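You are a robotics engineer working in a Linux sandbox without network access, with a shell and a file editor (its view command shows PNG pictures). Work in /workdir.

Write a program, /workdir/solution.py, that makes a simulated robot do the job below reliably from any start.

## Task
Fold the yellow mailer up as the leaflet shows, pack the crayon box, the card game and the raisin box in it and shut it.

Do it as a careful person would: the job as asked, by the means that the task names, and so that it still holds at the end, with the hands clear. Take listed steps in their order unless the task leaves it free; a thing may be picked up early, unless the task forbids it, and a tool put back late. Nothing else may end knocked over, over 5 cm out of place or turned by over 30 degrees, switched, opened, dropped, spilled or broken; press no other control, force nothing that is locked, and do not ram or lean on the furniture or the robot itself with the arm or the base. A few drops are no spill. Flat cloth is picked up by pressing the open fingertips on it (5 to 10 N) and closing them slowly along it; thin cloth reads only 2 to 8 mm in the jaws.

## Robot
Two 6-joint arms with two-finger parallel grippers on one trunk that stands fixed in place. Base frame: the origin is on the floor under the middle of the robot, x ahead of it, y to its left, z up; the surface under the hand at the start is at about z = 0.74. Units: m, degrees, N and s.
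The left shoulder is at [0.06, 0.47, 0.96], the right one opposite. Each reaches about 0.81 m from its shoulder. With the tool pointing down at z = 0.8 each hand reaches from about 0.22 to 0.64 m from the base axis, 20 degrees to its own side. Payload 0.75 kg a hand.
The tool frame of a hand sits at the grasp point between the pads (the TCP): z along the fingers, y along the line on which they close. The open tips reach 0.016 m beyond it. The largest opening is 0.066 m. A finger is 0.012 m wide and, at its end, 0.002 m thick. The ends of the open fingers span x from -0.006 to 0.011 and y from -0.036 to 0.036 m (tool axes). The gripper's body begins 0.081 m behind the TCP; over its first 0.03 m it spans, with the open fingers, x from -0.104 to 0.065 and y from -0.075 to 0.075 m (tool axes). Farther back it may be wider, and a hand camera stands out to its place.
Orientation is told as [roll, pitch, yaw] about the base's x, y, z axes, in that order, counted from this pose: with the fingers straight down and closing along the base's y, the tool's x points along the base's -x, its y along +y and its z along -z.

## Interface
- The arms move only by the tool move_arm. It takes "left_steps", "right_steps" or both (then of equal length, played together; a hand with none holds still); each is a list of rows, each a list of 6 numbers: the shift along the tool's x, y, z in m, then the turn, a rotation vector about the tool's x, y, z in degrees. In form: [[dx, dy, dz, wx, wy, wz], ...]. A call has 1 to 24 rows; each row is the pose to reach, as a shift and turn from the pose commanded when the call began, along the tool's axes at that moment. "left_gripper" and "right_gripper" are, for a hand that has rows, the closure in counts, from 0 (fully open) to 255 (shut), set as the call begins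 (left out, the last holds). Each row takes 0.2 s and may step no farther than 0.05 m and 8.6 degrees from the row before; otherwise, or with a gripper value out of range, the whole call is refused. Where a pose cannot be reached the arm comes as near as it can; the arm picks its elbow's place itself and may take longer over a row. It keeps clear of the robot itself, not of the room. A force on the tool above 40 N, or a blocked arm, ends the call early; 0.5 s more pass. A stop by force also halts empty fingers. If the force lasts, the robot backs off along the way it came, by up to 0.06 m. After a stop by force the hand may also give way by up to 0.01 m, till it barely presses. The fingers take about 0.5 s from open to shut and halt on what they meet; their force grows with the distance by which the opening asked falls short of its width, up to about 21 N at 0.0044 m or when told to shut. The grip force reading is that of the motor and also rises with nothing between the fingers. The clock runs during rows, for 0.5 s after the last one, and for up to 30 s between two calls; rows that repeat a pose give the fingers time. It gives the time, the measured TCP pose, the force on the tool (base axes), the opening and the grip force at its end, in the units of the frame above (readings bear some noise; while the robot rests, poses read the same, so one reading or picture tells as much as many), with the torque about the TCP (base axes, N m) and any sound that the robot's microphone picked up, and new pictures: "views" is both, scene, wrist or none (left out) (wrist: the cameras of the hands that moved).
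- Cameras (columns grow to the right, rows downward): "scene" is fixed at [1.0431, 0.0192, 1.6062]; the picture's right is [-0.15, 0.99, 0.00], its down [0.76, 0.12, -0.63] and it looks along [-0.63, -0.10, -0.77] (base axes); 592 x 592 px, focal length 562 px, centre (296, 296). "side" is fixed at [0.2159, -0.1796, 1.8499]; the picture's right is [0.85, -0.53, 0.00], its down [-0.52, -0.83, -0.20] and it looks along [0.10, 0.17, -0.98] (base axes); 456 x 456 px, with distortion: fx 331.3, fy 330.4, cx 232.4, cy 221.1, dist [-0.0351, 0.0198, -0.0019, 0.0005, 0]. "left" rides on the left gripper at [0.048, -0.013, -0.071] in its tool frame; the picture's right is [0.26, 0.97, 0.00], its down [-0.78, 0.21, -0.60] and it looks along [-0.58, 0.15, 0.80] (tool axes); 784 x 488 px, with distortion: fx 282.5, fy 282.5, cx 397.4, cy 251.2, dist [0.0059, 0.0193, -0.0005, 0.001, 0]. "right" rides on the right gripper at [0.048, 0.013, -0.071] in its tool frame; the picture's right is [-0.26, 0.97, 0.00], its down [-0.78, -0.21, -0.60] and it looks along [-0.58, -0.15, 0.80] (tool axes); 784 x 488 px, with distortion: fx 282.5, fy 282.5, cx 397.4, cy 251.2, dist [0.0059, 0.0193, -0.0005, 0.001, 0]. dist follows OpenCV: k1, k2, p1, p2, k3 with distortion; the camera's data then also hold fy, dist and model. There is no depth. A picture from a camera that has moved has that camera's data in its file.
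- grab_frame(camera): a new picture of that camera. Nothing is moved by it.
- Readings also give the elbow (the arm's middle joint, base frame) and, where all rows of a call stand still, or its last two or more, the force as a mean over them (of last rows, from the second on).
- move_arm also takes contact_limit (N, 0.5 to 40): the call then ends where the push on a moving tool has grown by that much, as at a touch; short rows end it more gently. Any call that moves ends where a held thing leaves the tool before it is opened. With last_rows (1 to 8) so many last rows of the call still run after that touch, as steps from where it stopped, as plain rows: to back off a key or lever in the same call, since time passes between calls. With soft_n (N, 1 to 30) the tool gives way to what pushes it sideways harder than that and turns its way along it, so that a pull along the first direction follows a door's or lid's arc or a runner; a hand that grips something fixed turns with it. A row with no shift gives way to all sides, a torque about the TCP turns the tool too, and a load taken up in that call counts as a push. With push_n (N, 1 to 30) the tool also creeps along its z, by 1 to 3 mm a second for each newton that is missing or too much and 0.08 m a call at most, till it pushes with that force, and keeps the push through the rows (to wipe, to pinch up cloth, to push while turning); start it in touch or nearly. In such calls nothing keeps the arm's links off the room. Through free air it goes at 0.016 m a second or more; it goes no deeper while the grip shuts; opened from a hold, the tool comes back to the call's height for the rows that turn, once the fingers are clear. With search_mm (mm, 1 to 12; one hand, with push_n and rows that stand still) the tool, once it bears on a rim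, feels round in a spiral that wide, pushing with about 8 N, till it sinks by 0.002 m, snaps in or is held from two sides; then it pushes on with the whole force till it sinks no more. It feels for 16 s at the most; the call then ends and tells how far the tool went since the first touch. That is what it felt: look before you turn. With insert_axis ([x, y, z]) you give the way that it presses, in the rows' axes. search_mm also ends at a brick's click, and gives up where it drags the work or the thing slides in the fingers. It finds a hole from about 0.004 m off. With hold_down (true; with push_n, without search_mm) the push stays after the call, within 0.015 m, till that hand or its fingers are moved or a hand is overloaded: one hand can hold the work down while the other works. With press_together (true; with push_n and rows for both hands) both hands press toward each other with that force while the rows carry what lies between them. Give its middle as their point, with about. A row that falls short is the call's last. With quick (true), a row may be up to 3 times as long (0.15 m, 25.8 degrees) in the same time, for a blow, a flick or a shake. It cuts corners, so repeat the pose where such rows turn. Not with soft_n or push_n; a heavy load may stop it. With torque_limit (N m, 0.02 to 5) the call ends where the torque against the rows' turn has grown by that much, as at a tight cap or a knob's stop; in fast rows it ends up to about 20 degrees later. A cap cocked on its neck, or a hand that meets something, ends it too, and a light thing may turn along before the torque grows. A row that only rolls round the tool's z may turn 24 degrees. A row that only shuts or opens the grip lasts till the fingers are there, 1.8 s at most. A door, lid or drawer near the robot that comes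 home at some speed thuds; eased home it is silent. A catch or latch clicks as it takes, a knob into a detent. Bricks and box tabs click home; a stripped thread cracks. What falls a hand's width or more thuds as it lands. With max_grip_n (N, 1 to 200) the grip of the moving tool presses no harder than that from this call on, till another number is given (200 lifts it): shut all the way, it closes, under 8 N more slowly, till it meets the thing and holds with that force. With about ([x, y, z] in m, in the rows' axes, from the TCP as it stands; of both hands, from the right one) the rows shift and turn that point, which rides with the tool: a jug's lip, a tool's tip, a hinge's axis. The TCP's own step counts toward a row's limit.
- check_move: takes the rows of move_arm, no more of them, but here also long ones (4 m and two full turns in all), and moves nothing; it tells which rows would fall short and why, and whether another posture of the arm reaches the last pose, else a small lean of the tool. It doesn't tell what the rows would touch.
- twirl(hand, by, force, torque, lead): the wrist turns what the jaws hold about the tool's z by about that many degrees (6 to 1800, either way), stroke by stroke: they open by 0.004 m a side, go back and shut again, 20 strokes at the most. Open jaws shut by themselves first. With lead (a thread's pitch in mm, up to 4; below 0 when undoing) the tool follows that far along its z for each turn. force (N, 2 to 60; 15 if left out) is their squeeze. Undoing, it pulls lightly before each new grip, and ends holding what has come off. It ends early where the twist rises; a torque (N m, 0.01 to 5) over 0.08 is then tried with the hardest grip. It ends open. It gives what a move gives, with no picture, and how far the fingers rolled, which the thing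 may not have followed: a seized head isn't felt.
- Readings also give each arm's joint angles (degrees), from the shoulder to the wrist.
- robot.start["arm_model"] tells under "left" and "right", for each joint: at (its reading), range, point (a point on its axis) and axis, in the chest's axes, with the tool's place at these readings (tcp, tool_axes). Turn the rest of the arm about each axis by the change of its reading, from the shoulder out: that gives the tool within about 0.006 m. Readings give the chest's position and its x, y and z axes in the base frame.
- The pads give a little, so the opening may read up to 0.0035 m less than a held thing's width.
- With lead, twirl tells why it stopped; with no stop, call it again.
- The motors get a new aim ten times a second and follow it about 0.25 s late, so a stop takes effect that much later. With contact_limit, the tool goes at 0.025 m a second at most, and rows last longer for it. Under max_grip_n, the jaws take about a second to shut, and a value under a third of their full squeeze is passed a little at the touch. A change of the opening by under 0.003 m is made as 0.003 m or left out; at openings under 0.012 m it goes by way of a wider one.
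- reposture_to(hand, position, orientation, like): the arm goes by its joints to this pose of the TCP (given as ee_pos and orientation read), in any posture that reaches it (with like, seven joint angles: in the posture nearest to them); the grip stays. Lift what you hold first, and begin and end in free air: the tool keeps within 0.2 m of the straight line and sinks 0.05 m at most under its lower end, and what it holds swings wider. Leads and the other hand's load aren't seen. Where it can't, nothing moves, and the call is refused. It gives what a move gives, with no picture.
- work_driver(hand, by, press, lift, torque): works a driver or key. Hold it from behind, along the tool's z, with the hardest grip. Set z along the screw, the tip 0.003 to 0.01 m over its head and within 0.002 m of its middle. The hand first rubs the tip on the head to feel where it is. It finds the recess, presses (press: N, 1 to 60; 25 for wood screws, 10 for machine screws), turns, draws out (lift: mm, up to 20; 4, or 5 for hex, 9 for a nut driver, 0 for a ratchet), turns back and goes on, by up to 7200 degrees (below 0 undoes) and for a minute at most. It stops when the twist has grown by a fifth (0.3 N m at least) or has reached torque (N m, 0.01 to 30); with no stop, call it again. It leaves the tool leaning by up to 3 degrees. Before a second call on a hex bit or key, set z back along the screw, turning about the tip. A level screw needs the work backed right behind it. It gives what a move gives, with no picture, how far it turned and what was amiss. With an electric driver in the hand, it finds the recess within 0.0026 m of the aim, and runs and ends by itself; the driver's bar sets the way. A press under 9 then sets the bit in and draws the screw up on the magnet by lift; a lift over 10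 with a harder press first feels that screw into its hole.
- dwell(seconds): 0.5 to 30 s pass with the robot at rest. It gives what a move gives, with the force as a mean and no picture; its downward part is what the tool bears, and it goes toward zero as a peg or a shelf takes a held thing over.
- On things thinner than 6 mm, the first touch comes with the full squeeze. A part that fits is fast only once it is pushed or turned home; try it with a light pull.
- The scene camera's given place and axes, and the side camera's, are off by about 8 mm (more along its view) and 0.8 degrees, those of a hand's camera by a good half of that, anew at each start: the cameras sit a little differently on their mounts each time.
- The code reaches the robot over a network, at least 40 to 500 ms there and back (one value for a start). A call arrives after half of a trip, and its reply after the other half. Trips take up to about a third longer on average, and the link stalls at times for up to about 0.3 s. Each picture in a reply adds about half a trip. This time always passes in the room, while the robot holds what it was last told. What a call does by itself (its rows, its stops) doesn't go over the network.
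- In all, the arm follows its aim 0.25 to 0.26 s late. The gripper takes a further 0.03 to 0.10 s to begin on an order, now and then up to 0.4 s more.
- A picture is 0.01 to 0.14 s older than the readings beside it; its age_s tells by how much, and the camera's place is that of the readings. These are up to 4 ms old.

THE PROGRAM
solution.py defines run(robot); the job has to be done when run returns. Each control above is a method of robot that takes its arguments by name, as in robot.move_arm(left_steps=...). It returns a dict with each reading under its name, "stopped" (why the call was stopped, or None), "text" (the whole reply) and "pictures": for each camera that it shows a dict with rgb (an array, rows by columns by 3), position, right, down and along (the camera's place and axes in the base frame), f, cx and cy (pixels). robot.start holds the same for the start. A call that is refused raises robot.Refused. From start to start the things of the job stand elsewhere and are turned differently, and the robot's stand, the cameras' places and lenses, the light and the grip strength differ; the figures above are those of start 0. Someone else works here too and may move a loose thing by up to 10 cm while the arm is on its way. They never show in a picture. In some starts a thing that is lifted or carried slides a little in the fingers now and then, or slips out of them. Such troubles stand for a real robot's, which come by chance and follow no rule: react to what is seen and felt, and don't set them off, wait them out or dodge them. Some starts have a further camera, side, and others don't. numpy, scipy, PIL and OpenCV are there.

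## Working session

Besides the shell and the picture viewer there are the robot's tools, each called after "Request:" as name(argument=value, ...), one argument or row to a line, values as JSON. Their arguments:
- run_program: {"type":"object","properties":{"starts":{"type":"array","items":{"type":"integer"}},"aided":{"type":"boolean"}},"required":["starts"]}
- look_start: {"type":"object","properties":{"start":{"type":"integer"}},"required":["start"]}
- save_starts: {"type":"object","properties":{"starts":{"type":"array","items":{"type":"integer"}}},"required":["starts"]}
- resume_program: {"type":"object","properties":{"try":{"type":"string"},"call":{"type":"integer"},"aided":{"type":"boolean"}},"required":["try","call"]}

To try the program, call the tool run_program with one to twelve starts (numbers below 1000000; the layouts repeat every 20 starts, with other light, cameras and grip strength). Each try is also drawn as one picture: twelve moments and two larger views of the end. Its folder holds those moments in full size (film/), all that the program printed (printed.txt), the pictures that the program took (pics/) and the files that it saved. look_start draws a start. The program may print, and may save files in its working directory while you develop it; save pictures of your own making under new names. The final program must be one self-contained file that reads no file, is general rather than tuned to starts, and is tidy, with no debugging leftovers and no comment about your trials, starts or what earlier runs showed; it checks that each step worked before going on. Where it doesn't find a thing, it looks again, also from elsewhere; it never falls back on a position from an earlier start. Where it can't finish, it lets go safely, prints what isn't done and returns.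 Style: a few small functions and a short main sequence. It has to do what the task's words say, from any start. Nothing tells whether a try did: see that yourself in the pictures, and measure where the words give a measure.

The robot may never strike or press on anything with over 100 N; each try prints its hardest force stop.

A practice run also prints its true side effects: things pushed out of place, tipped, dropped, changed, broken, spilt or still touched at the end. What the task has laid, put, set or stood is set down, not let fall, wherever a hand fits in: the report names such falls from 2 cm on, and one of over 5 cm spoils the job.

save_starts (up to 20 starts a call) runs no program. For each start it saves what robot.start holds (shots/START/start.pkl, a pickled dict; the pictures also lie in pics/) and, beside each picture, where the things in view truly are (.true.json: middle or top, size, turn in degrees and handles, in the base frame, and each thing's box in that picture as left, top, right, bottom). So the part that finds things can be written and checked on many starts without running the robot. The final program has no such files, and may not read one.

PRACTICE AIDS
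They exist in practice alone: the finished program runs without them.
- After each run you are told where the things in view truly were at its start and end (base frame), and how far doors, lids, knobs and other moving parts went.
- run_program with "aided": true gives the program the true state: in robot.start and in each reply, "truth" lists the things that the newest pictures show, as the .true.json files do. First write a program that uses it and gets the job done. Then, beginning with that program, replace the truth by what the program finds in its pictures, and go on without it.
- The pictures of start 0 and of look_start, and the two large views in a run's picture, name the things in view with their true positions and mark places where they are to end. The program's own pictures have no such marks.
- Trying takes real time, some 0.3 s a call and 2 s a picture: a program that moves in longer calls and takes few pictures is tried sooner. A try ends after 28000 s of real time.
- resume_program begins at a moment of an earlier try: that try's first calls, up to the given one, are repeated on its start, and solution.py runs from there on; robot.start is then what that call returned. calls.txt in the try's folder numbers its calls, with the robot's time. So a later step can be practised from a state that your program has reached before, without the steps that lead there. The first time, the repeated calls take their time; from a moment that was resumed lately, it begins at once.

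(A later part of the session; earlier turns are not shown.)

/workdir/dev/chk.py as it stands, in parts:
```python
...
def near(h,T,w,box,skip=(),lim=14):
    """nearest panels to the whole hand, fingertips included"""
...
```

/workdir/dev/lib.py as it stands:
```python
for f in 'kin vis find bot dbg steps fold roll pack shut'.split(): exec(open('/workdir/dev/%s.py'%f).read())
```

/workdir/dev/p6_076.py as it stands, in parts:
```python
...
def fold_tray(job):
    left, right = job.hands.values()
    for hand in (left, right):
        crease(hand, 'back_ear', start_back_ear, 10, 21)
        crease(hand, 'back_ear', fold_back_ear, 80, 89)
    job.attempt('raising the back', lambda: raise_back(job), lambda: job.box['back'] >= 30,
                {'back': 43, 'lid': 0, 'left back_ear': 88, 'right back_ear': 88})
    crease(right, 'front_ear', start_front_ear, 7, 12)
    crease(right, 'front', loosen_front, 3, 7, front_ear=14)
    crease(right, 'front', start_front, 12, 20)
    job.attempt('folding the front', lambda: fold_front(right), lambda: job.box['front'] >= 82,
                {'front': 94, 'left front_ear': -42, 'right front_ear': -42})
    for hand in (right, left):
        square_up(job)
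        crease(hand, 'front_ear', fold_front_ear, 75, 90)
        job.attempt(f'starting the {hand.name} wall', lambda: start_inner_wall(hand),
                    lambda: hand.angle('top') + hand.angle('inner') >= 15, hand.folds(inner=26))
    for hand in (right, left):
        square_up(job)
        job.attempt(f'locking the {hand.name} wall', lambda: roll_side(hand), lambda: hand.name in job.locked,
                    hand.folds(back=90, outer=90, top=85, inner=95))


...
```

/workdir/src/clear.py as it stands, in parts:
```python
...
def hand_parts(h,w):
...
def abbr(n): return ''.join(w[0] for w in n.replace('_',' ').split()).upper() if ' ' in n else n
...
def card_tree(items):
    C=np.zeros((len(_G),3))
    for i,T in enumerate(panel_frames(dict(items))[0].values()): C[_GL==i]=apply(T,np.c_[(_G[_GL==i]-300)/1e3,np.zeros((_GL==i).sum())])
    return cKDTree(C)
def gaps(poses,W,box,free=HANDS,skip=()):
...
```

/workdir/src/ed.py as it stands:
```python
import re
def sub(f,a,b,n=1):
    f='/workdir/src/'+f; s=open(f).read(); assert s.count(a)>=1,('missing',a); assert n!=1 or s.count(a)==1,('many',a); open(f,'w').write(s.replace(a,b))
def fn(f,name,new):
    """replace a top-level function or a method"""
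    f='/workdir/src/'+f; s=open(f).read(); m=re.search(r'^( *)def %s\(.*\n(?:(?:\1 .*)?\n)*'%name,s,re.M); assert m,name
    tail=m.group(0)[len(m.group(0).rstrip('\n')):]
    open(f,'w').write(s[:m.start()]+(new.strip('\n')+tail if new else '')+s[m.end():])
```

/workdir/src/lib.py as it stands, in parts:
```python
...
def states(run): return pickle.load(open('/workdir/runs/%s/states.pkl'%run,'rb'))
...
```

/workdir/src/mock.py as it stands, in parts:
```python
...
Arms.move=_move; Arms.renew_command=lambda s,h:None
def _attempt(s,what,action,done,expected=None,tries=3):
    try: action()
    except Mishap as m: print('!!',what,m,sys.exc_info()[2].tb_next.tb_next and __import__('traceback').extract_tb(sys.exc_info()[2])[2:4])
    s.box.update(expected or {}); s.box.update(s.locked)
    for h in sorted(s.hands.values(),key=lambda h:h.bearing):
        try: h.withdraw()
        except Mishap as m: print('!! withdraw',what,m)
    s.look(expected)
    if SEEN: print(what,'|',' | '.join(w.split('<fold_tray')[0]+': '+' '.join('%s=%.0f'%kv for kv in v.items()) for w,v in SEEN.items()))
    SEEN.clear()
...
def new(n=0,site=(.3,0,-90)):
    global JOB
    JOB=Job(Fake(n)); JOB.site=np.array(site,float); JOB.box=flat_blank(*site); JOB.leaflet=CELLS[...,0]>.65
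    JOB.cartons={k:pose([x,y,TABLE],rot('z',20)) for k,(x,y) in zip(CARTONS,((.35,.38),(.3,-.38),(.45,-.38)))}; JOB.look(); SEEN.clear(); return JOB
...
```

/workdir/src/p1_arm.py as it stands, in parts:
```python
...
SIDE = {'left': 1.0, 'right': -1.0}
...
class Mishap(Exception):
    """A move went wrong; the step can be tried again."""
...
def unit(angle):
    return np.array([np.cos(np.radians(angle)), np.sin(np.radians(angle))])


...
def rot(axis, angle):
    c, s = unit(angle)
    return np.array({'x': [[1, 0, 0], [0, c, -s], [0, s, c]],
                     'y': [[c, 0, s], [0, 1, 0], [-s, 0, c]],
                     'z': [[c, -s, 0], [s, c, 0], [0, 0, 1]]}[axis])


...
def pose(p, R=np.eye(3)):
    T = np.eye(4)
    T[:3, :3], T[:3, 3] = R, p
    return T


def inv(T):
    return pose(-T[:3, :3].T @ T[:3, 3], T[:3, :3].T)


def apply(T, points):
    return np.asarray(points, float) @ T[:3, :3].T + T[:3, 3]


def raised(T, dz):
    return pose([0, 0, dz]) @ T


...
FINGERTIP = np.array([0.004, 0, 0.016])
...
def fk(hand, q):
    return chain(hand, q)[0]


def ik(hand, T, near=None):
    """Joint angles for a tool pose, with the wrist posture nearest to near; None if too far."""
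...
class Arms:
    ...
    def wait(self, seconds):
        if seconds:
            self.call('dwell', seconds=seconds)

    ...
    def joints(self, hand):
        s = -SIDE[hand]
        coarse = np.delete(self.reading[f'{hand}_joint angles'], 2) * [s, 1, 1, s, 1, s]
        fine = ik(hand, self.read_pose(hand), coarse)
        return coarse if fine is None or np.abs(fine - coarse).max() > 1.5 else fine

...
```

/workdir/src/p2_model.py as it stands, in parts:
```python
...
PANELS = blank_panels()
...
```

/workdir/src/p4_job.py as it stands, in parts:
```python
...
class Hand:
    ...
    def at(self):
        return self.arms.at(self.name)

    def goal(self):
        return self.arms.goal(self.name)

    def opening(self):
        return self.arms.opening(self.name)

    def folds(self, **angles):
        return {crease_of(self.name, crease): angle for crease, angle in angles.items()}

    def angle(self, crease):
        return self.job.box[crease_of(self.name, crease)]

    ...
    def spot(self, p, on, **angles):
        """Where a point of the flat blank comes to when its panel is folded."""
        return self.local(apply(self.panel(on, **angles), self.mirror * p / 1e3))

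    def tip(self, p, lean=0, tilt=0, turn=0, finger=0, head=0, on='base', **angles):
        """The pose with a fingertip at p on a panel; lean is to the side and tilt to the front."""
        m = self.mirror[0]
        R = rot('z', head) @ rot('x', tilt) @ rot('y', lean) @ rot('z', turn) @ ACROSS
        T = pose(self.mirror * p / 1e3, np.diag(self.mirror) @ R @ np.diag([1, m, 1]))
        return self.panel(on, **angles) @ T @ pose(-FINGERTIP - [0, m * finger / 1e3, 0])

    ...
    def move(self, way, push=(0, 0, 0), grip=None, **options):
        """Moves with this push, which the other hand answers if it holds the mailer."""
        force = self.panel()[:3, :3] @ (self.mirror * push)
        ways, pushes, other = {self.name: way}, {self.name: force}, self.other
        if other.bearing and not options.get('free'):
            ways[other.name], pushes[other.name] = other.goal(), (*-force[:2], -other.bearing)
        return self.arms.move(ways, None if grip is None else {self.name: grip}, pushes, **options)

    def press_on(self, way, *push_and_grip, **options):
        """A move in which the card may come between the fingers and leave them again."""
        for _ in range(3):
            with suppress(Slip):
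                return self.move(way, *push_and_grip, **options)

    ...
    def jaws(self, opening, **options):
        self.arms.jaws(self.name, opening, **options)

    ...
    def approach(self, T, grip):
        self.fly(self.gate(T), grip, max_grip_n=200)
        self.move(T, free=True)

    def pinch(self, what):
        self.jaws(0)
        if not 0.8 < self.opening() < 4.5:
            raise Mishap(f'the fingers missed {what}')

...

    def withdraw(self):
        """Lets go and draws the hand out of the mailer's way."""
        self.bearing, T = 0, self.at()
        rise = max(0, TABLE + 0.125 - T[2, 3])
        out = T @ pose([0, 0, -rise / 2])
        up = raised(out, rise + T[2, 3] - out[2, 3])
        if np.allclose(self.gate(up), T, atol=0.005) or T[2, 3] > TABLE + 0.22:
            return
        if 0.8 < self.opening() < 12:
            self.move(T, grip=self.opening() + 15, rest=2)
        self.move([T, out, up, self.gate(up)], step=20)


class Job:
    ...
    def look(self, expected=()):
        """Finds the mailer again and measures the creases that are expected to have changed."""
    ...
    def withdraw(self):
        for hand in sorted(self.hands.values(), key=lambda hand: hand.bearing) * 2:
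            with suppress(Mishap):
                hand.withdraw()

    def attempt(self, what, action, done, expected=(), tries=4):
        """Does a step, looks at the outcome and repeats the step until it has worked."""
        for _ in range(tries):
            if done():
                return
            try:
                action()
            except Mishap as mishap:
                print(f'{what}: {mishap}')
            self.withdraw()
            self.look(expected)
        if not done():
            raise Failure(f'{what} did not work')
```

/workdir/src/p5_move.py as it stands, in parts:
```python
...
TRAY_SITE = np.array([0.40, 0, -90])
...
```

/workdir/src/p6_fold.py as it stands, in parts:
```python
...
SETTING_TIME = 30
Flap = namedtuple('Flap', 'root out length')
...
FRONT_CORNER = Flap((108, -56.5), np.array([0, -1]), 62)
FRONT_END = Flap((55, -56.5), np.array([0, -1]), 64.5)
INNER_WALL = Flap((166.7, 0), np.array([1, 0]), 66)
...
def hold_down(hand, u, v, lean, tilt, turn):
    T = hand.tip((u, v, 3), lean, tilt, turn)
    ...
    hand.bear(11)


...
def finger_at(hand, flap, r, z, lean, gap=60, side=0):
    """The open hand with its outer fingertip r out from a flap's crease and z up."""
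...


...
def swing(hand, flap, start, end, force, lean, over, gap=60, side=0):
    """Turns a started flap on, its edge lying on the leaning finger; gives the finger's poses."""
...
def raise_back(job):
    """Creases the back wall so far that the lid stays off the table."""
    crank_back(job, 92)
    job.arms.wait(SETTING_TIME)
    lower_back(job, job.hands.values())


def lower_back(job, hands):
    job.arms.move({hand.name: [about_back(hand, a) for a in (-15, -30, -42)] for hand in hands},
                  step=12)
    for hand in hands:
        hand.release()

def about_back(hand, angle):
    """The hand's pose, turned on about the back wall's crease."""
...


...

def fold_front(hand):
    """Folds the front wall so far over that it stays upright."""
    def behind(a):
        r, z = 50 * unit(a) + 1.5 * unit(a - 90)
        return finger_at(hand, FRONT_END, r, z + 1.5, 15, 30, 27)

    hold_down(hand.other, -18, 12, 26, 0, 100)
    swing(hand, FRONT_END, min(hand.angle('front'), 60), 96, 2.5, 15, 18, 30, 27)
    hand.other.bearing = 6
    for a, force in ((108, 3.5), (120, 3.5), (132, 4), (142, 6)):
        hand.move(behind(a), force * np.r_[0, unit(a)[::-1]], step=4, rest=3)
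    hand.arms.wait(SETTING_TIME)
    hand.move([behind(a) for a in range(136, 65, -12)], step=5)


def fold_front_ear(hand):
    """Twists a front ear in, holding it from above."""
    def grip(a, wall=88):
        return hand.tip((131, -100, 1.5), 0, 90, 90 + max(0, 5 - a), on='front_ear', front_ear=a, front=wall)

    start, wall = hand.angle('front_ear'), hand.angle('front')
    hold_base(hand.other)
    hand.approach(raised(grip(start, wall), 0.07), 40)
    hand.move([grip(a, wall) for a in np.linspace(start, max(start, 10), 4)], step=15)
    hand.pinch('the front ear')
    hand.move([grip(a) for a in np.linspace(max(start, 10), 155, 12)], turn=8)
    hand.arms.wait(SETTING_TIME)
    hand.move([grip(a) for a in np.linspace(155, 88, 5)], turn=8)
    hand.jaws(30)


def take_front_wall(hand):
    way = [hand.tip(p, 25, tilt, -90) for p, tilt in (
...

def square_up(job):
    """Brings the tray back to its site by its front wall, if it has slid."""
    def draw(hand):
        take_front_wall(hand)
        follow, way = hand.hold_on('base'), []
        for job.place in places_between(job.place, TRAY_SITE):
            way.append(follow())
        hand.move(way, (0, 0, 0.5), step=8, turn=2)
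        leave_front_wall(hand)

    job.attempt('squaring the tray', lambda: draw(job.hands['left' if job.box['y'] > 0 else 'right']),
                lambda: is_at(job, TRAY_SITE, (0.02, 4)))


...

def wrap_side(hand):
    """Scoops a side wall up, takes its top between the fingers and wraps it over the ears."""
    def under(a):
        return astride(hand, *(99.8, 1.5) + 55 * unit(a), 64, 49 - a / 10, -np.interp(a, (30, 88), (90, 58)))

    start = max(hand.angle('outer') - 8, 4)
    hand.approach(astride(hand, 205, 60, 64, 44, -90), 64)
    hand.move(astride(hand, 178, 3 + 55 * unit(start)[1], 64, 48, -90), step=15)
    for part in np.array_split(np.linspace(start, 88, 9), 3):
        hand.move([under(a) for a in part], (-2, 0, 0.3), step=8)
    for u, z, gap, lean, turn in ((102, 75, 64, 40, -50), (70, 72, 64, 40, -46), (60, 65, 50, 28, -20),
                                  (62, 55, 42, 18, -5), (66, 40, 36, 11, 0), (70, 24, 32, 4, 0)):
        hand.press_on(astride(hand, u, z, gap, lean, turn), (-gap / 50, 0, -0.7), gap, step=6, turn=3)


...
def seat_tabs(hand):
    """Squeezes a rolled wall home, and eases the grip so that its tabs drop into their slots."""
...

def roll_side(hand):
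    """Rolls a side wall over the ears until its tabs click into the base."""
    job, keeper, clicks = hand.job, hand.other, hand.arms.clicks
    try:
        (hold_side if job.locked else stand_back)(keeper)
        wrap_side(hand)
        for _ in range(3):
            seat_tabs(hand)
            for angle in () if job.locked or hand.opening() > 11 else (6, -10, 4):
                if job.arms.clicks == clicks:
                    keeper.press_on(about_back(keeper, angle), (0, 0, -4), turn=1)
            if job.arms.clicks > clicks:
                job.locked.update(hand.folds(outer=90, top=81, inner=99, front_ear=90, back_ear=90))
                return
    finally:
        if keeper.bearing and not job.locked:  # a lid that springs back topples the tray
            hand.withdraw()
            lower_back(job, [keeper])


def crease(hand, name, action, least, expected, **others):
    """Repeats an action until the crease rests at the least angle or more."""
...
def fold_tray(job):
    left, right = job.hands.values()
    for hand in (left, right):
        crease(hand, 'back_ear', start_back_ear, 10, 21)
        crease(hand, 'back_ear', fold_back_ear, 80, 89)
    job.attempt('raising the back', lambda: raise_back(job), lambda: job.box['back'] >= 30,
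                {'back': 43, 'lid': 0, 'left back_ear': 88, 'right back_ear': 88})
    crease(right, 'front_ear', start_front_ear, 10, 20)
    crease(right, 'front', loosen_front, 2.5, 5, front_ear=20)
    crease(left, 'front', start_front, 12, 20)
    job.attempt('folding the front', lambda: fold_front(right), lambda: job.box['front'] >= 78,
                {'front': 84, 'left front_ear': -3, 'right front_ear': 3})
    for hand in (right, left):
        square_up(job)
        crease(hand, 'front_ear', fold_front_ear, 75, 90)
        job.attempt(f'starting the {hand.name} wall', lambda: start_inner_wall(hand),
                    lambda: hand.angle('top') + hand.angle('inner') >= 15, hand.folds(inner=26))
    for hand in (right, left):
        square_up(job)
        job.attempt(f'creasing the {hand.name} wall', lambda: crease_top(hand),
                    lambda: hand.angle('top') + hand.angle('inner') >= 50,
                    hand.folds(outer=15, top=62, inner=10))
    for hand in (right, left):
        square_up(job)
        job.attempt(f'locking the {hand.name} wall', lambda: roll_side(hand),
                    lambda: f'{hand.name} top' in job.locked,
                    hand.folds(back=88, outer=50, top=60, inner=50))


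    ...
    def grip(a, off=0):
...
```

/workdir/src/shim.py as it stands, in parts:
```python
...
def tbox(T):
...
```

```bash
cd /workdir/src
cat > t.py <<'E'
from mock import *
j=new(0); j.place=TRAY_SITE; j.box.update({'back':43,'left back_ear':88,'right back_ear':88}); L,R=j.hands.values()
def clear(h,T,box,w=0):
    p,names=hand_parts(h,w); p=apply(T,p); d,i=card_tree(tuple(box.items())).query(p,distance_upper_bound=.03); near={}
    for k in np.argsort(-d):
        if d[k]<1 and list(PANELS)[_GL[i[k]]]!='base': near[names[k]+'~'+abbr(list(PANELS)[_GL[i[k]]])]=round(d[k]*1e3)
    return near
from mock import _GL
for K,U,side in (((-18,12,26,0,100),55,27),((0,38,10,0,100),40,27),((-18,38,14,0,100),55,27),((-10,38,14,0,100),45,27),((-10,38,20,0,70),45,27),((-10,38,24,0,60),45,27),((-10,38,12,0,80),45,27),((-10,38,14,-4,100),45,27)):
    T=L.tip((K[0],K[1],3),*K[2:]); q=ik('left',T); out={}; hh=99
    for a in (90,110,130,150):
        for k,v in clear('left',T,{**j.box,'front':a}).items(): out[k]=min(out.get(k,99),v)
        r,z=50*unit(a)+1.5*unit(a-90); P=finger_at(R,FRONT_END._replace(root=(U,-56.5)),r,z+1.5,15,30,side)
        hh=min(hh,gaps({'left':T,'right':P},{'left':0,'right':30},j.box,[])['hands'])
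    print(K,U,None if q is None else q.round(),out,round(hh))
E
python t.py
```

```text
(-18, 12, 26, 0, 100) 55 [ -48.   52.   71.  -27.   41. -110.] {'rail~front': 3, 'd405~LBE': 1, 'fing~front': 1, 'd405~front': 19, 'd405~LFE': 17, 'tip~front': 5} 13
(0, 38, 10, 0, 100) 40 [ -49.   60.   50.   -7.   63. -126.] {'d405~LBE': 15, 'fing~back': 23, 'rail~lid': 25, 'tip~back': 20, 'rail~front': 29, 'fing~front': 26} 8
(-18, 38, 14, 0, 100) 55 [ -49.   61.   48.  -11.   60. -124.] {'d405~LBE': 5, 'fing~back': 22, 'rail~lid': 23, 'tip~back': 19, 'rail~front': 24, 'fing~front': 25} 8
(-10, 38, 14, 0, 100) 45 [ -48.   60.   52.  -11.   59. -123.] {'fing~back': 22, 'rail~lid': 23, 'd405~LBE': 9, 'tip~back': 19, 'rail~front': 24, 'fing~front': 25} 8
(-10, 38, 20, 0, 70) 45 [ -47.   56.   60.  -18.   50. -147.] {'d405~LBE': 14, 'rail~LBE': 21, 'fing~back': 26, 'rail~front': 28, 'rail~lid': 26, 'tip~back': 23, 'd405~LFE': 15, 'd405~front': 18, 'fing~front': 16} 11
(-10, 38, 24, 0, 60) 45 [ -46.   55.   65.  -23.   45. -152.] {'rail~front': 28, 'rail~lid': 21, 'rail~LBE': 2, 'fing~back': 24, 'd405~LBE': 19, 'd405~front': 6, 'd405~LFE': 1, 'tip~back': 19, 'fing~front': 13} 11
(-10, 38, 12, 0, 80) 45 [ -49.   61.   49.   -9.   61. -145.] {'fing~back': 27, 'rail~lid': 30, 'd405~LBE': 15, 'tip~back': 24, 'fing~front': 21} 9
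(-10, 38, 14, -4, 100) 45 [ -47.   62.   46.  -14.   64. -122.] {'fing~back': 20, 'rail~lid': 15, 'd405~LBE': 6, 'tip~back': 18, 'fing~front': 28} 14
```

```bash
cd /workdir/src && python - <<'E'
s=open('t.py').read()
s=s[:s.index('for K,U,side')]+'''
res=[]
for u,v,lean,tilt,turn,U,side in product((-15,0),(34,40),(10,14,18),(0,-4),(75,90),(45,55),(27,33)):
    K=(u,v,lean,tilt,turn); T=L.tip((u,v,3),*K[2:]); q=ik('left',pose([.02,-.015,0])@T); out={}; hh=99
    if q is None or U+u>48: continue
    for a in (90,120,150):
        for k,d in clear('left',T,{**j.box,'front':a}).items(): out[k]=min(out.get(k,99),d)
    for a in (130,152):
        r,z=50*unit(a)+1.5*unit(a-90); P=finger_at(R,FRONT_END._replace(root=(U,-56.5)),r,z+1.5,15,30,side)
        hh=min(hh,gaps({'left':T,'right':P},{'left':0,'right':30},j.box,[])['hands'])
    res.append((min(min(out.values()),hh),K,U,side,round(q[2]),out,round(hh)))
for r in sorted(res,key=lambda r:-r[0])[:7]: print(r)
for side in (27,33):
  for a in (120,135,152):
    r,z=50*unit(a)+1.5*unit(a-90); P=finger_at(R,FRONT_END,r,z+1.5,15,30,side); print(side,a,ik('right',P).round(),clear('right',P,{**j.box,'front':a,'right front_ear':-max(0,a-135)*3},30))
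'''
open('t.py','w').write(s)
E
python t.py
```

```text
(17, (-15, 40, 14, 0, 75), 55, 33, 31, {'d405~LBE': 17, 'fing~back': 26, 'rail~lid': 28, 'tip~back': 20, 'd405~front': 25, 'fing~front': 21}, 17)
(np.float64(16.954339830077732), (0, 34, 14, -4, 75), 45, 33, 36, {'fing~back': 28, 'rail~LBE': 28, 'd405~LBE': 17, 'rail~lid': 24, 'tip~back': 25, 'd405~LFE': 28, 'fing~front': 18}, 17)
(16, (0, 40, 14, 0, 75), 45, 33, 41, {'fing~back': 26, 'rail~lid': 28, 'd405~LBE': 16, 'tip~back': 20, 'd405~LFE': 26, 'fing~front': 21}, 19)
(np.float64(15.495641778590246), (0, 40, 10, 0, 75), 45, 33, 31, {'fing~back': 25, 'd405~LBE': 21, 'rail~lid': 29, 'tip~back': 20, 'fing~front': 22}, 15)
(15, (-15, 34, 14, 0, 75), 55, 33, 35, {'fing~back': 30, 'd405~LBE': 21, 'rail~front': 29, 'tip~back': 27, 'd405~front': 22, 'fing~front': 15, 'd405~LFE': 29}, 16)
(15, (-15, 34, 18, 0, 75), 55, 33, 43, {'rail~lid': 29, 'fing~back': 29, 'rail~front': 26, 'd405~LBE': 15, 'tip~back': 27, 'd405~front': 18, 'fing~front': 15, 'd405~LFE': 16}, 20)
(15, (0, 34, 14, 0, 75), 45, 33, 44, {'fing~back': 30, 'rail~LBE': 29, 'd405~LBE': 20, 'rail~front': 29, 'tip~back': 27, 'fing~front': 15, 'd405~LFE': 23, 'd405~front': 27}, 18)
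27 120 [ 50.  31. 103.  24.  17. -65.] {'fing~front': 16, 'tip~front': 1}
27 135 [ 49.  33. 102.  25.  17. -67.] {'fing~front': 19, 'tip~front': 1}
27 152 [ 48.  35. 100.  28.  17. -70.] {'fing~RBE': 21, 'tip~front': 1, 'fing~front': 22, 'cam~RFE': 17, 'fing~RFE': 21, 'tip~RBE': 24}
33 120 [ 48.  31. 107.  55.  15. -98.] {'fing~front': 14, 'tip~front': 1, 'fing~RFE': 28}
33 135 [  47.   33.  105.   57.   15. -100.] {'tip~front': 1, 'fing~front': 17, 'fing~RFE': 27}
33 152 [  46.   35.  103.   59.   15. -103.] {'tip~front': 1, 'cam~RFE': 12, 'fing~RFE': 15, 'fing~RBE': 18, 'tip~RBE': 22, 'fing~front': 19}
```

```bash
cd /workdir/src && cat > tips.py <<'E'
# tips.py run a b hand : both fingertips in the TRUE box frame (mirrored), as read
from lib import *
exec(open('shim.py').read().split('def who')[0])
for run,a,b,h in zip(*[iter(sys.argv[1:])]*4):
  S=states(run.replace('_','_start')); h=dict(l='left',r='right')[h]; out=[]
  for n in sorted(S):
    if int(a)<=n<=int(b):
        s=S[n]; r=s['reading']; t=tbox(s['truth']); q=np.delete(r[h+'_joint angles'],2)*[-SIDE[h],1,1,-SIDE[h],1,-SIDE[h]]
        T=inv(pose([t['x']-.0035,t['y'],s['job']['box']['z']-.0015],rot('z',t['yaw'])))@fk(h,q+s['arm'][h]['offset']); w=r[h+'_width']/2*SIDE[h]
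        out.append('%d:'%n+'/'.join(','.join('%.0f'%x for x in apply(T,FINGERTIP+[0,y,0])*[-SIDE[h],1,1]*1e3) for y in (w,-w)))
  print(run,h,' '.join(out))
E
python tips.py 083_17 457 463 r 083_9 492 498 r 083_20 527 533 r 083_17 507 513 l 083_9 533 539 l 083_20 557 562 l 083_20 582 587 l
```

```text
083_17 right 457:114,35,61/142,-17,37 458:110,26,75/147,-18,46 459:74,19,74/113,-21,42 460:65,14,66/108,4,42 461:68,11,58/107,12,44 462:70,10,45/105,14,38 463:74,10,29/104,14,26
083_9 right 492:104,13,62/133,-38,36 493:107,9,76/141,-35,46 494:76,8,73/113,-33,41 495:66,4,67/108,-8,42 496:65,3,63/105,4,49 497:64,2,51/100,5,43 498:72,-1,28/104,1,25
083_20 right 527:101,16,64/131,-34,39 528:104,14,77/139,-31,48 529:73,13,75/111,-27,43 530:63,10,69/106,-1,45 531:63,9,66/103,11,52 532:66,8,48/102,12,40 533:70,6,30/101,9,28
083_17 left 507:100,8,61/123,-46,36 508:93,-1,75/124,-50,45 509:66,2,74/100,-43,41 510:58,-6,65/99,-23,42 511:59,-14,56/98,-19,43 513:64,-19,45/99,-20,38
083_9 left 533:99,0,62/123,-54,37 534:101,-5,75/132,-53,46 535:70,-2,72/103,-47,40 536:59,-8,65/100,-24,41 537:61,-12,55/101,-15,42 538:64,-15,42/99,-15,35 539:68,-13,27/99,-14,25
083_20 left 557:96,1,70/121,-52,43 558:101,-8,76/132,-56,47 559:67,-12,73/100,-57,41 560:55,-39,65/94,-60,41 561:59,-49,57/96,-60,43 562:61,-49,57/97,-59,48
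083_20 left 582:104,7,63/126,-47,38 583:98,-4,75/128,-52,46 584:71,1,73/105,-45,41 585:62,-5,65/103,-22,41 586:63,-12,57/102,-16,43 587:68,-12,46/101,-13,39
```

```bash
cd /workdir/src && cat > t.py <<'E'
from ed import *
F='p6_fold.py'
fn(F,'fold_front','''
def fold_front(hand):
    """Flattens the started ear, and folds the front wall so far over that it stays upright."""
    def behind(a):
        r, z = 50 * unit(a) + 1.5 * unit(a - 90)
        return finger_at(hand, FRONT_END, r, z + 1.5, 15, 30, 30)

    hold_down(hand.other, -12, 38, 15, -2, 75)
    if hand.angle('front') < 45:
        hand.approach(hand.tip((132, -82, 100), 20, 0, 180), 0)
        hand.move([hand.tip((132, -82, z), 20, 0, 180) for z in (40, 20, 3, 0, 0, 40, 100)])
    swing(hand, FRONT_END, min(hand.angle('front'), 60), 96, 2.5, 15, 18, 30, 30)
    for a, force in ((110, 3.5), (125, 4), (140, 5), (154, 6)):
        hand.move(behind(a), force * np.r_[0, unit(a)[::-1]], step=4, rest=3)
    hand.arms.wait(SETTING_TIME)
    hand.move([behind(a) for a in range(148, 65, -12)], step=5)
''')
sub(F,"""    hand.move([grip(a) for a in np.linspace(155, 88, 5)], turn=8)
    hand.jaws(30)
""","""    hand.move([grip(a) for a in np.linspace(155, 88, 5)], turn=8)
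    hand.pinch('the folded ear')
    hand.job.locked.update(hand.folds(front_ear=90))
    hand.jaws(30)
""")
sub(F,"""        crease(hand, 'front_ear', fold_front_ear, 75, 90)
""","""        crease(hand, 'front_ear', fold_front_ear, 82, 90)
""")
fn(F,'astride','''
def astride(hand, u, z, gap=0, lean=0, turn=0, v=-8):
    """The hand over a side wall with its inner fingertip at u and z, its slim side to the lid."""
    return hand.tip((u, v - turn / 5, z), lean, 8 + turn / 12, turn, -gap / 2)
''')
fn(F,'wrap_side','''
def wrap_side(hand, v):
    """Wedges a side wall up, takes its top between the fingers and wraps it over the ears."""
    def wedge(u, z, turn=-180):
        return hand.tip((u, v - 14, z), 48, 0, turn)

    def under(a):
        u, z = (99.8, 1.5) + (38 + a / 5) * unit(a)
        return astride(hand, u, z, 64, 49 - a / 10, -np.interp(a, (45, 88), (85, 58)), v)

    hand.approach(wedge(200, 60), 0)
    hand.move(wedge(185, 12), free=True)
    for u, z, force in ((176, 4, 0), (158, 4, 3), (150, 8, 5), (142, 16, 5)):
        hand.move(wedge(u, z), (-force, 0, 0), step=6)
    hand.move([wedge(138, 22, -135), wedge(134, 28, -90)], (-2, 0, 1), turn=8)
    for part in ((45, 55, 66), (77, 88)):
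        hand.move([under(a) for a in part], (-2, 0, 0.3), 64, step=8)
    for u, z, gap, lean, turn in ((102, 75, 64, 40, -50), (70, 72, 64, 40, -46), (60, 65, 50, 28, -20),
                                  (62, 55, 42, 18, -5), (66, 40, 36, 11, 0), (70, 24, 32, 4, 0)):
        hand.press_on(astride(hand, u, z, gap, lean, turn, v), (-gap / 50, 0, -0.7), gap, step=6, turn=3)
        if np.linalg.norm((hand.at() - hand.goal())[:3, 3]) > 0.022:
            raise Mishap('the fingers are caught')
''')
fn(F,'roll_side','''
def is_locked(hand):
    return f'{hand.name} top' in hand.job.locked


def press_top(hand):
    hand.approach(astride(hand, 93, 105), 0)
    hand.move(astride(hand, 93, 76), free=True)
    hand.move(astride(hand, 93, 66), (0, 0, -8), step=4)


def roll_side(hand):
    """Rolls a side wall over the ears until its tabs click into the base."""
    job, keeper, clicks = hand.job, hand.other, hand.arms.clicks
    if not keeper.bearing:
        square_up(job)
        (hold_side if is_locked(keeper) else stand_back)(keeper)
    if hand.angle('outer') > 80:
        press_top(hand)
    else:
        wrap_side(hand, 5 if is_locked(keeper) else -8)
        for _ in range(5):
            seat_tabs(hand)
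            if job.arms.clicks > clicks or hand.opening() > 16:
                break
            if not is_locked(keeper):
                keeper.press_on([about_back(keeper, a) for a in (6, -4, 0)], (0, 0, -4), turn=1)
    if job.arms.clicks > clicks:
        job.locked.update(hand.folds(outer=90, top=81, inner=99, back_ear=90))
    elif not is_locked(keeper) and keeper.opening() > 0.8:
        return keeper  # a lid that springs back topples the tray
''')
sub(F,"""        square_up(job)
        job.attempt(f'locking the {hand.name} wall', lambda: roll_side(hand),
                    lambda: f'{hand.name} top' in job.locked,
""","""        job.attempt(f'locking the {hand.name} wall', lambda: roll_side(hand), lambda: is_locked(hand),
""")
E
python t.py; grep -n "def shut_lid" -A22 p6_fold.py | head -5
```

```text
405:def shut_lid(hand):
406-    """Takes the lid's corner between the open fingers, steers the flap in and presses the lid home."""
407-    def fork(lid, tuck, tilt, off=0, gap=46):
408-        p = hand.spot((10, 272, -off), 'tuck', lid=lid, tuck=tuck)
409-        return hand.tip(p, 28, tilt, -90, gap / 2) @ pose([0.009, 0, 0])
```

```bash
cd /workdir/src && cat > t.py <<'E'
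from ed import *
F='p6_fold.py'
sub(F,"""    elif not is_locked(keeper) and keeper.opening() > 0.8:
        return keeper  # a lid that springs back topples the tray
""","")
sub(F,"""    for hand in (right, left):
        job.attempt(f'locking the {hand.name} wall', lambda: roll_side(hand), lambda: is_locked(hand),
                    hand.folds(back=88, outer=50, top=60, inner=50))
""","""    for hand, keeper in ((right, left), (left, None)):
        job.attempt(f'locking the {hand.name} wall', lambda: roll_side(hand), lambda: is_locked(hand),
                    hand.folds(back=88, outer=50, top=60, inner=50), keeper=keeper)
""")
sub(F,"lambda: job.box['front'] >= 78,\n                {'front': 84, 'left front_ear': -3, 'right front_ear': 3})","lambda: job.box['front'] >= 82,\n                {'front': 87, 'left front_ear': -15, 'right front_ear': -15})")
sub(F,"""    job.arms.wait(SETTING_TIME)
    lower_back(job, job.hands.values())


def lower_back(job, hands):
    job.arms.move({hand.name: [about_back(hand, a) for a in (-15, -30, -42)] for hand in hands},
                  step=12)
    for hand in hands:
""","""    job.arms.wait(SETTING_TIME)
    job.arms.move({name: [about_back(hand, a) for a in (-15, -30, -42)]
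                   for name, hand in job.hands.items()}, step=12)
    for hand in job.hands.values():
""")
fn(F,'shut_lid','''
def shut_lid(hand):
    """Takes the lid's corner between the open fingers, steers the flap in and presses the lid home."""
    def fork(lid, tuck, tilt):
        p = hand.spot((10, 272 - lid / 10, 0), 'tuck', lid=lid, tuck=tuck)
        return hand.tip(p, 28, tilt, -90, 23) @ pose([0.009, 0, 0])

    def press(lid, tilt):
        p = hand.spot((10, 196, 0), 'lid', lid=lid)
        return hand.tip(p, 28, tilt, -90, -23) @ pose([0.009, 0, 0])

    if hand.angle('lid') < 62:
        hand.approach(raised(fork(0, 55, 5), 0.04), 46)
        for stage in ((0, 55, 2), (7, 68, -3), (10, 90, -9), (12, 110, -15)):
            hand.press_on(fork(*stage), (0, 0, -2.5), step=8)
        for lid in (30, 45, 55, 61, 67):
            hand.press_on(fork(lid, 110, min(lid - 27, 37)), (0, 0.7, -1.8), step=8)
        hand.press_on(press(71, 15), (0, -0.5, -2), step=8)
    else:
        hand.approach(raised(press(60, 5), 0.02), 46)
    for lid, tilt, force in ((80, 5, 3), (90, -5, 6), (90, -5, 12)):
        hand.press_on(press(lid, tilt), (0, 0, -force), step=8)
''')
F='p4_job.py'
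sub(F,"grip=self.opening() + 15","grip=self.opening() + 26")
sub(F,"""    def withdraw(self):
        for hand in sorted(self.hands.values(), key=lambda hand: hand.bearing) * 2:
            with suppress(Mishap):
                hand.withdraw()
""","""    def withdraw(self, but=None):
        for hand in sorted(self.hands.values(), key=lambda hand: hand.bearing) * 2:
            if hand is not but:
                with suppress(Mishap):
                    hand.withdraw()
""")
sub(F,'''expected=(), tries=4):
        """Does a step, looks at the outcome and repeats the step until it has worked."""
''','''expected=(), tries=4, keeper=None):
        """Does a step, looks at the outcome and repeats the step until it has worked.

        The keeper is a hand that keeps its hold from one try to the next.
        """
''')
sub(F,"""            self.withdraw()
            self.look(expected)
""","""            holding = keeper and keeper.bearing and keeper.opening() > 0.8 and not done()
            self.withdraw(keeper if holding else None)
            self.look(expected)
""")
E
python t.py; python mock.py 2>&1 | cut -c1-330 | grep -E "front \||locking|lid|!!|\["
```

```text
folding the front | hold_down<loosen_front<_attempt: l.d405~LBE=6 | bear<hold_down<loosen_front: l.d405~LBE=6 | pry<loosen_front<_attempt: l.d405~LBE=6 hands=18 | withdraw<_attempt: l.d405~LBE=6
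folding the front | hold_down<start_front<_attempt: r.d405~RBE=7 | bear<hold_down<start_front: r.d405~RBE=7 | pry<start_front<_attempt: r.d405~RBE=7 | withdraw<_attempt: r.d405~RBE=7
folding the front | swing<fold_front<_attempt: hands=7 r.jump=-35 | fold_front<_attempt: hands=15
    j=new(0,eval(sys.argv[1]) if len(sys.argv)>1 else (.3,0,-90)); fold_tray(j); j.box['x']-=.02
    job.attempt(f'locking the {hand.name} wall', lambda: roll_side(hand), lambda: is_locked(hand),
```

```bash
cd /workdir/src && sed -i 's/def _attempt(s,what,action,done,expected=None,tries=3):/def _attempt(s,what,action,done,expected=None,tries=3,keeper=None):/' mock.py && python mock.py 2>&1 | cut -c1-400 | grep -E "locking|lid|!!|^\[|Error"; cat > t.py <<'E'
from mock import *
j=new(0); j.place=TRAY_SITE; j.box.update({'back':43,'left back_ear':88,'right back_ear':88,'front':20}); L,R=j.hands.values()
import mock
src=open('p6_fold.py').read(); src=src[src.index('def fold_front('):src.index('def fold_front_ear')]
for K,U,side in (('-12, 38, 15, -2, 75',55,30),('-12, 38, 15, -2, 75',55,27),('-8, 38, 17, -2, 75',60,27),('-5, 38, 16, -2, 75',60,27),('-5, 38, 15, -3, 85',60,27)):
    mock.FRONT_END=FRONT_END._replace(root=(U,-56.5)); exec(src.replace('-12, 38, 15, -2, 75',K).replace('30, 30)','30, %d)'%side),vars(mock)); j.box['front']=20
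    j.attempt(str((K,U,side)),lambda:mock.fold_front(R),None)
E
python t.py
```

```text
locking the right wall | press_on<wrap_side<roll_side: r.cam~RI=6 | withdraw<_attempt: r.tip~RI=0 r.tip~RT=7
locking the left wall | press_on<wrap_side<roll_side: l.rail~LW=2 l.cam~LW=5 | withdraw<_attempt: l.tip~LI=0 l.tip~LT=7 r.tip~RFE=1 r.tip~RT=1
folding the lid | press_on<shut_lid<_attempt: l.cam~tuck=1 l.rail~tuck=1 l.jump=-34 l.rail~LW=1
[490, 1473.3999999999987]
('-12, 38, 15, -2, 75', 55, 30) | swing<fold_front<_attempt: hands=7 r.jump=-35 | fold_front<_attempt<<module>: hands=15
('-12, 38, 15, -2, 75', 55, 27) | swing<fold_front<_attempt: hands=7 | fold_front<_attempt<<module>: hands=11
('-8, 38, 17, -2, 75', 60, 27) | swing<fold_front<_attempt: hands=8 | fold_front<_attempt<<module>: hands=17
('-5, 38, 16, -2, 75', 60, 27) | swing<fold_front<_attempt: hands=8 | fold_front<_attempt<<module>: hands=17
('-5, 38, 15, -3, 85', 60, 27) | hold_down<fold_front<_attempt: l.d405~LBE=6 | bear<hold_down<fold_front: l.d405~LBE=6 | fold_front<_attempt<<module>: l.d405~LBE=6 | swing<fold_front<_attempt: l.d405~LBE=6 hands=13 | withdraw<_attempt<<module>: l.d405~LBE=6
```

```bash
cd /workdir/src && cat > t.py <<'E'
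from ed import *
F='p6_fold.py'
sub(F,'-12, 38, 15, -2, 75','-8, 38, 17, -3, 78'); sub(F,'30, 30)','30, 27)',2); sub(F,'Flap((55, -56.5)','Flap((60, -56.5)')
E
python t.py; python mock.py 2>&1 | cut -c1-300 | grep -E "fold_front<|!!|^\[|Error"; ./mk dbg
```

```text
folding the front | hold_down<fold_front<_attempt: l.d405~LBE=8 | bear<hold_down<fold_front: l.d405~LBE=8 | fold_front<_attempt: l.d405~LBE=8 hands=18 | swing<fold_front<_attempt: l.d405~LBE=8 hands=9 | withdraw<_attempt: l.d405~LBE=8
[490, 1472.5999999999985]
```

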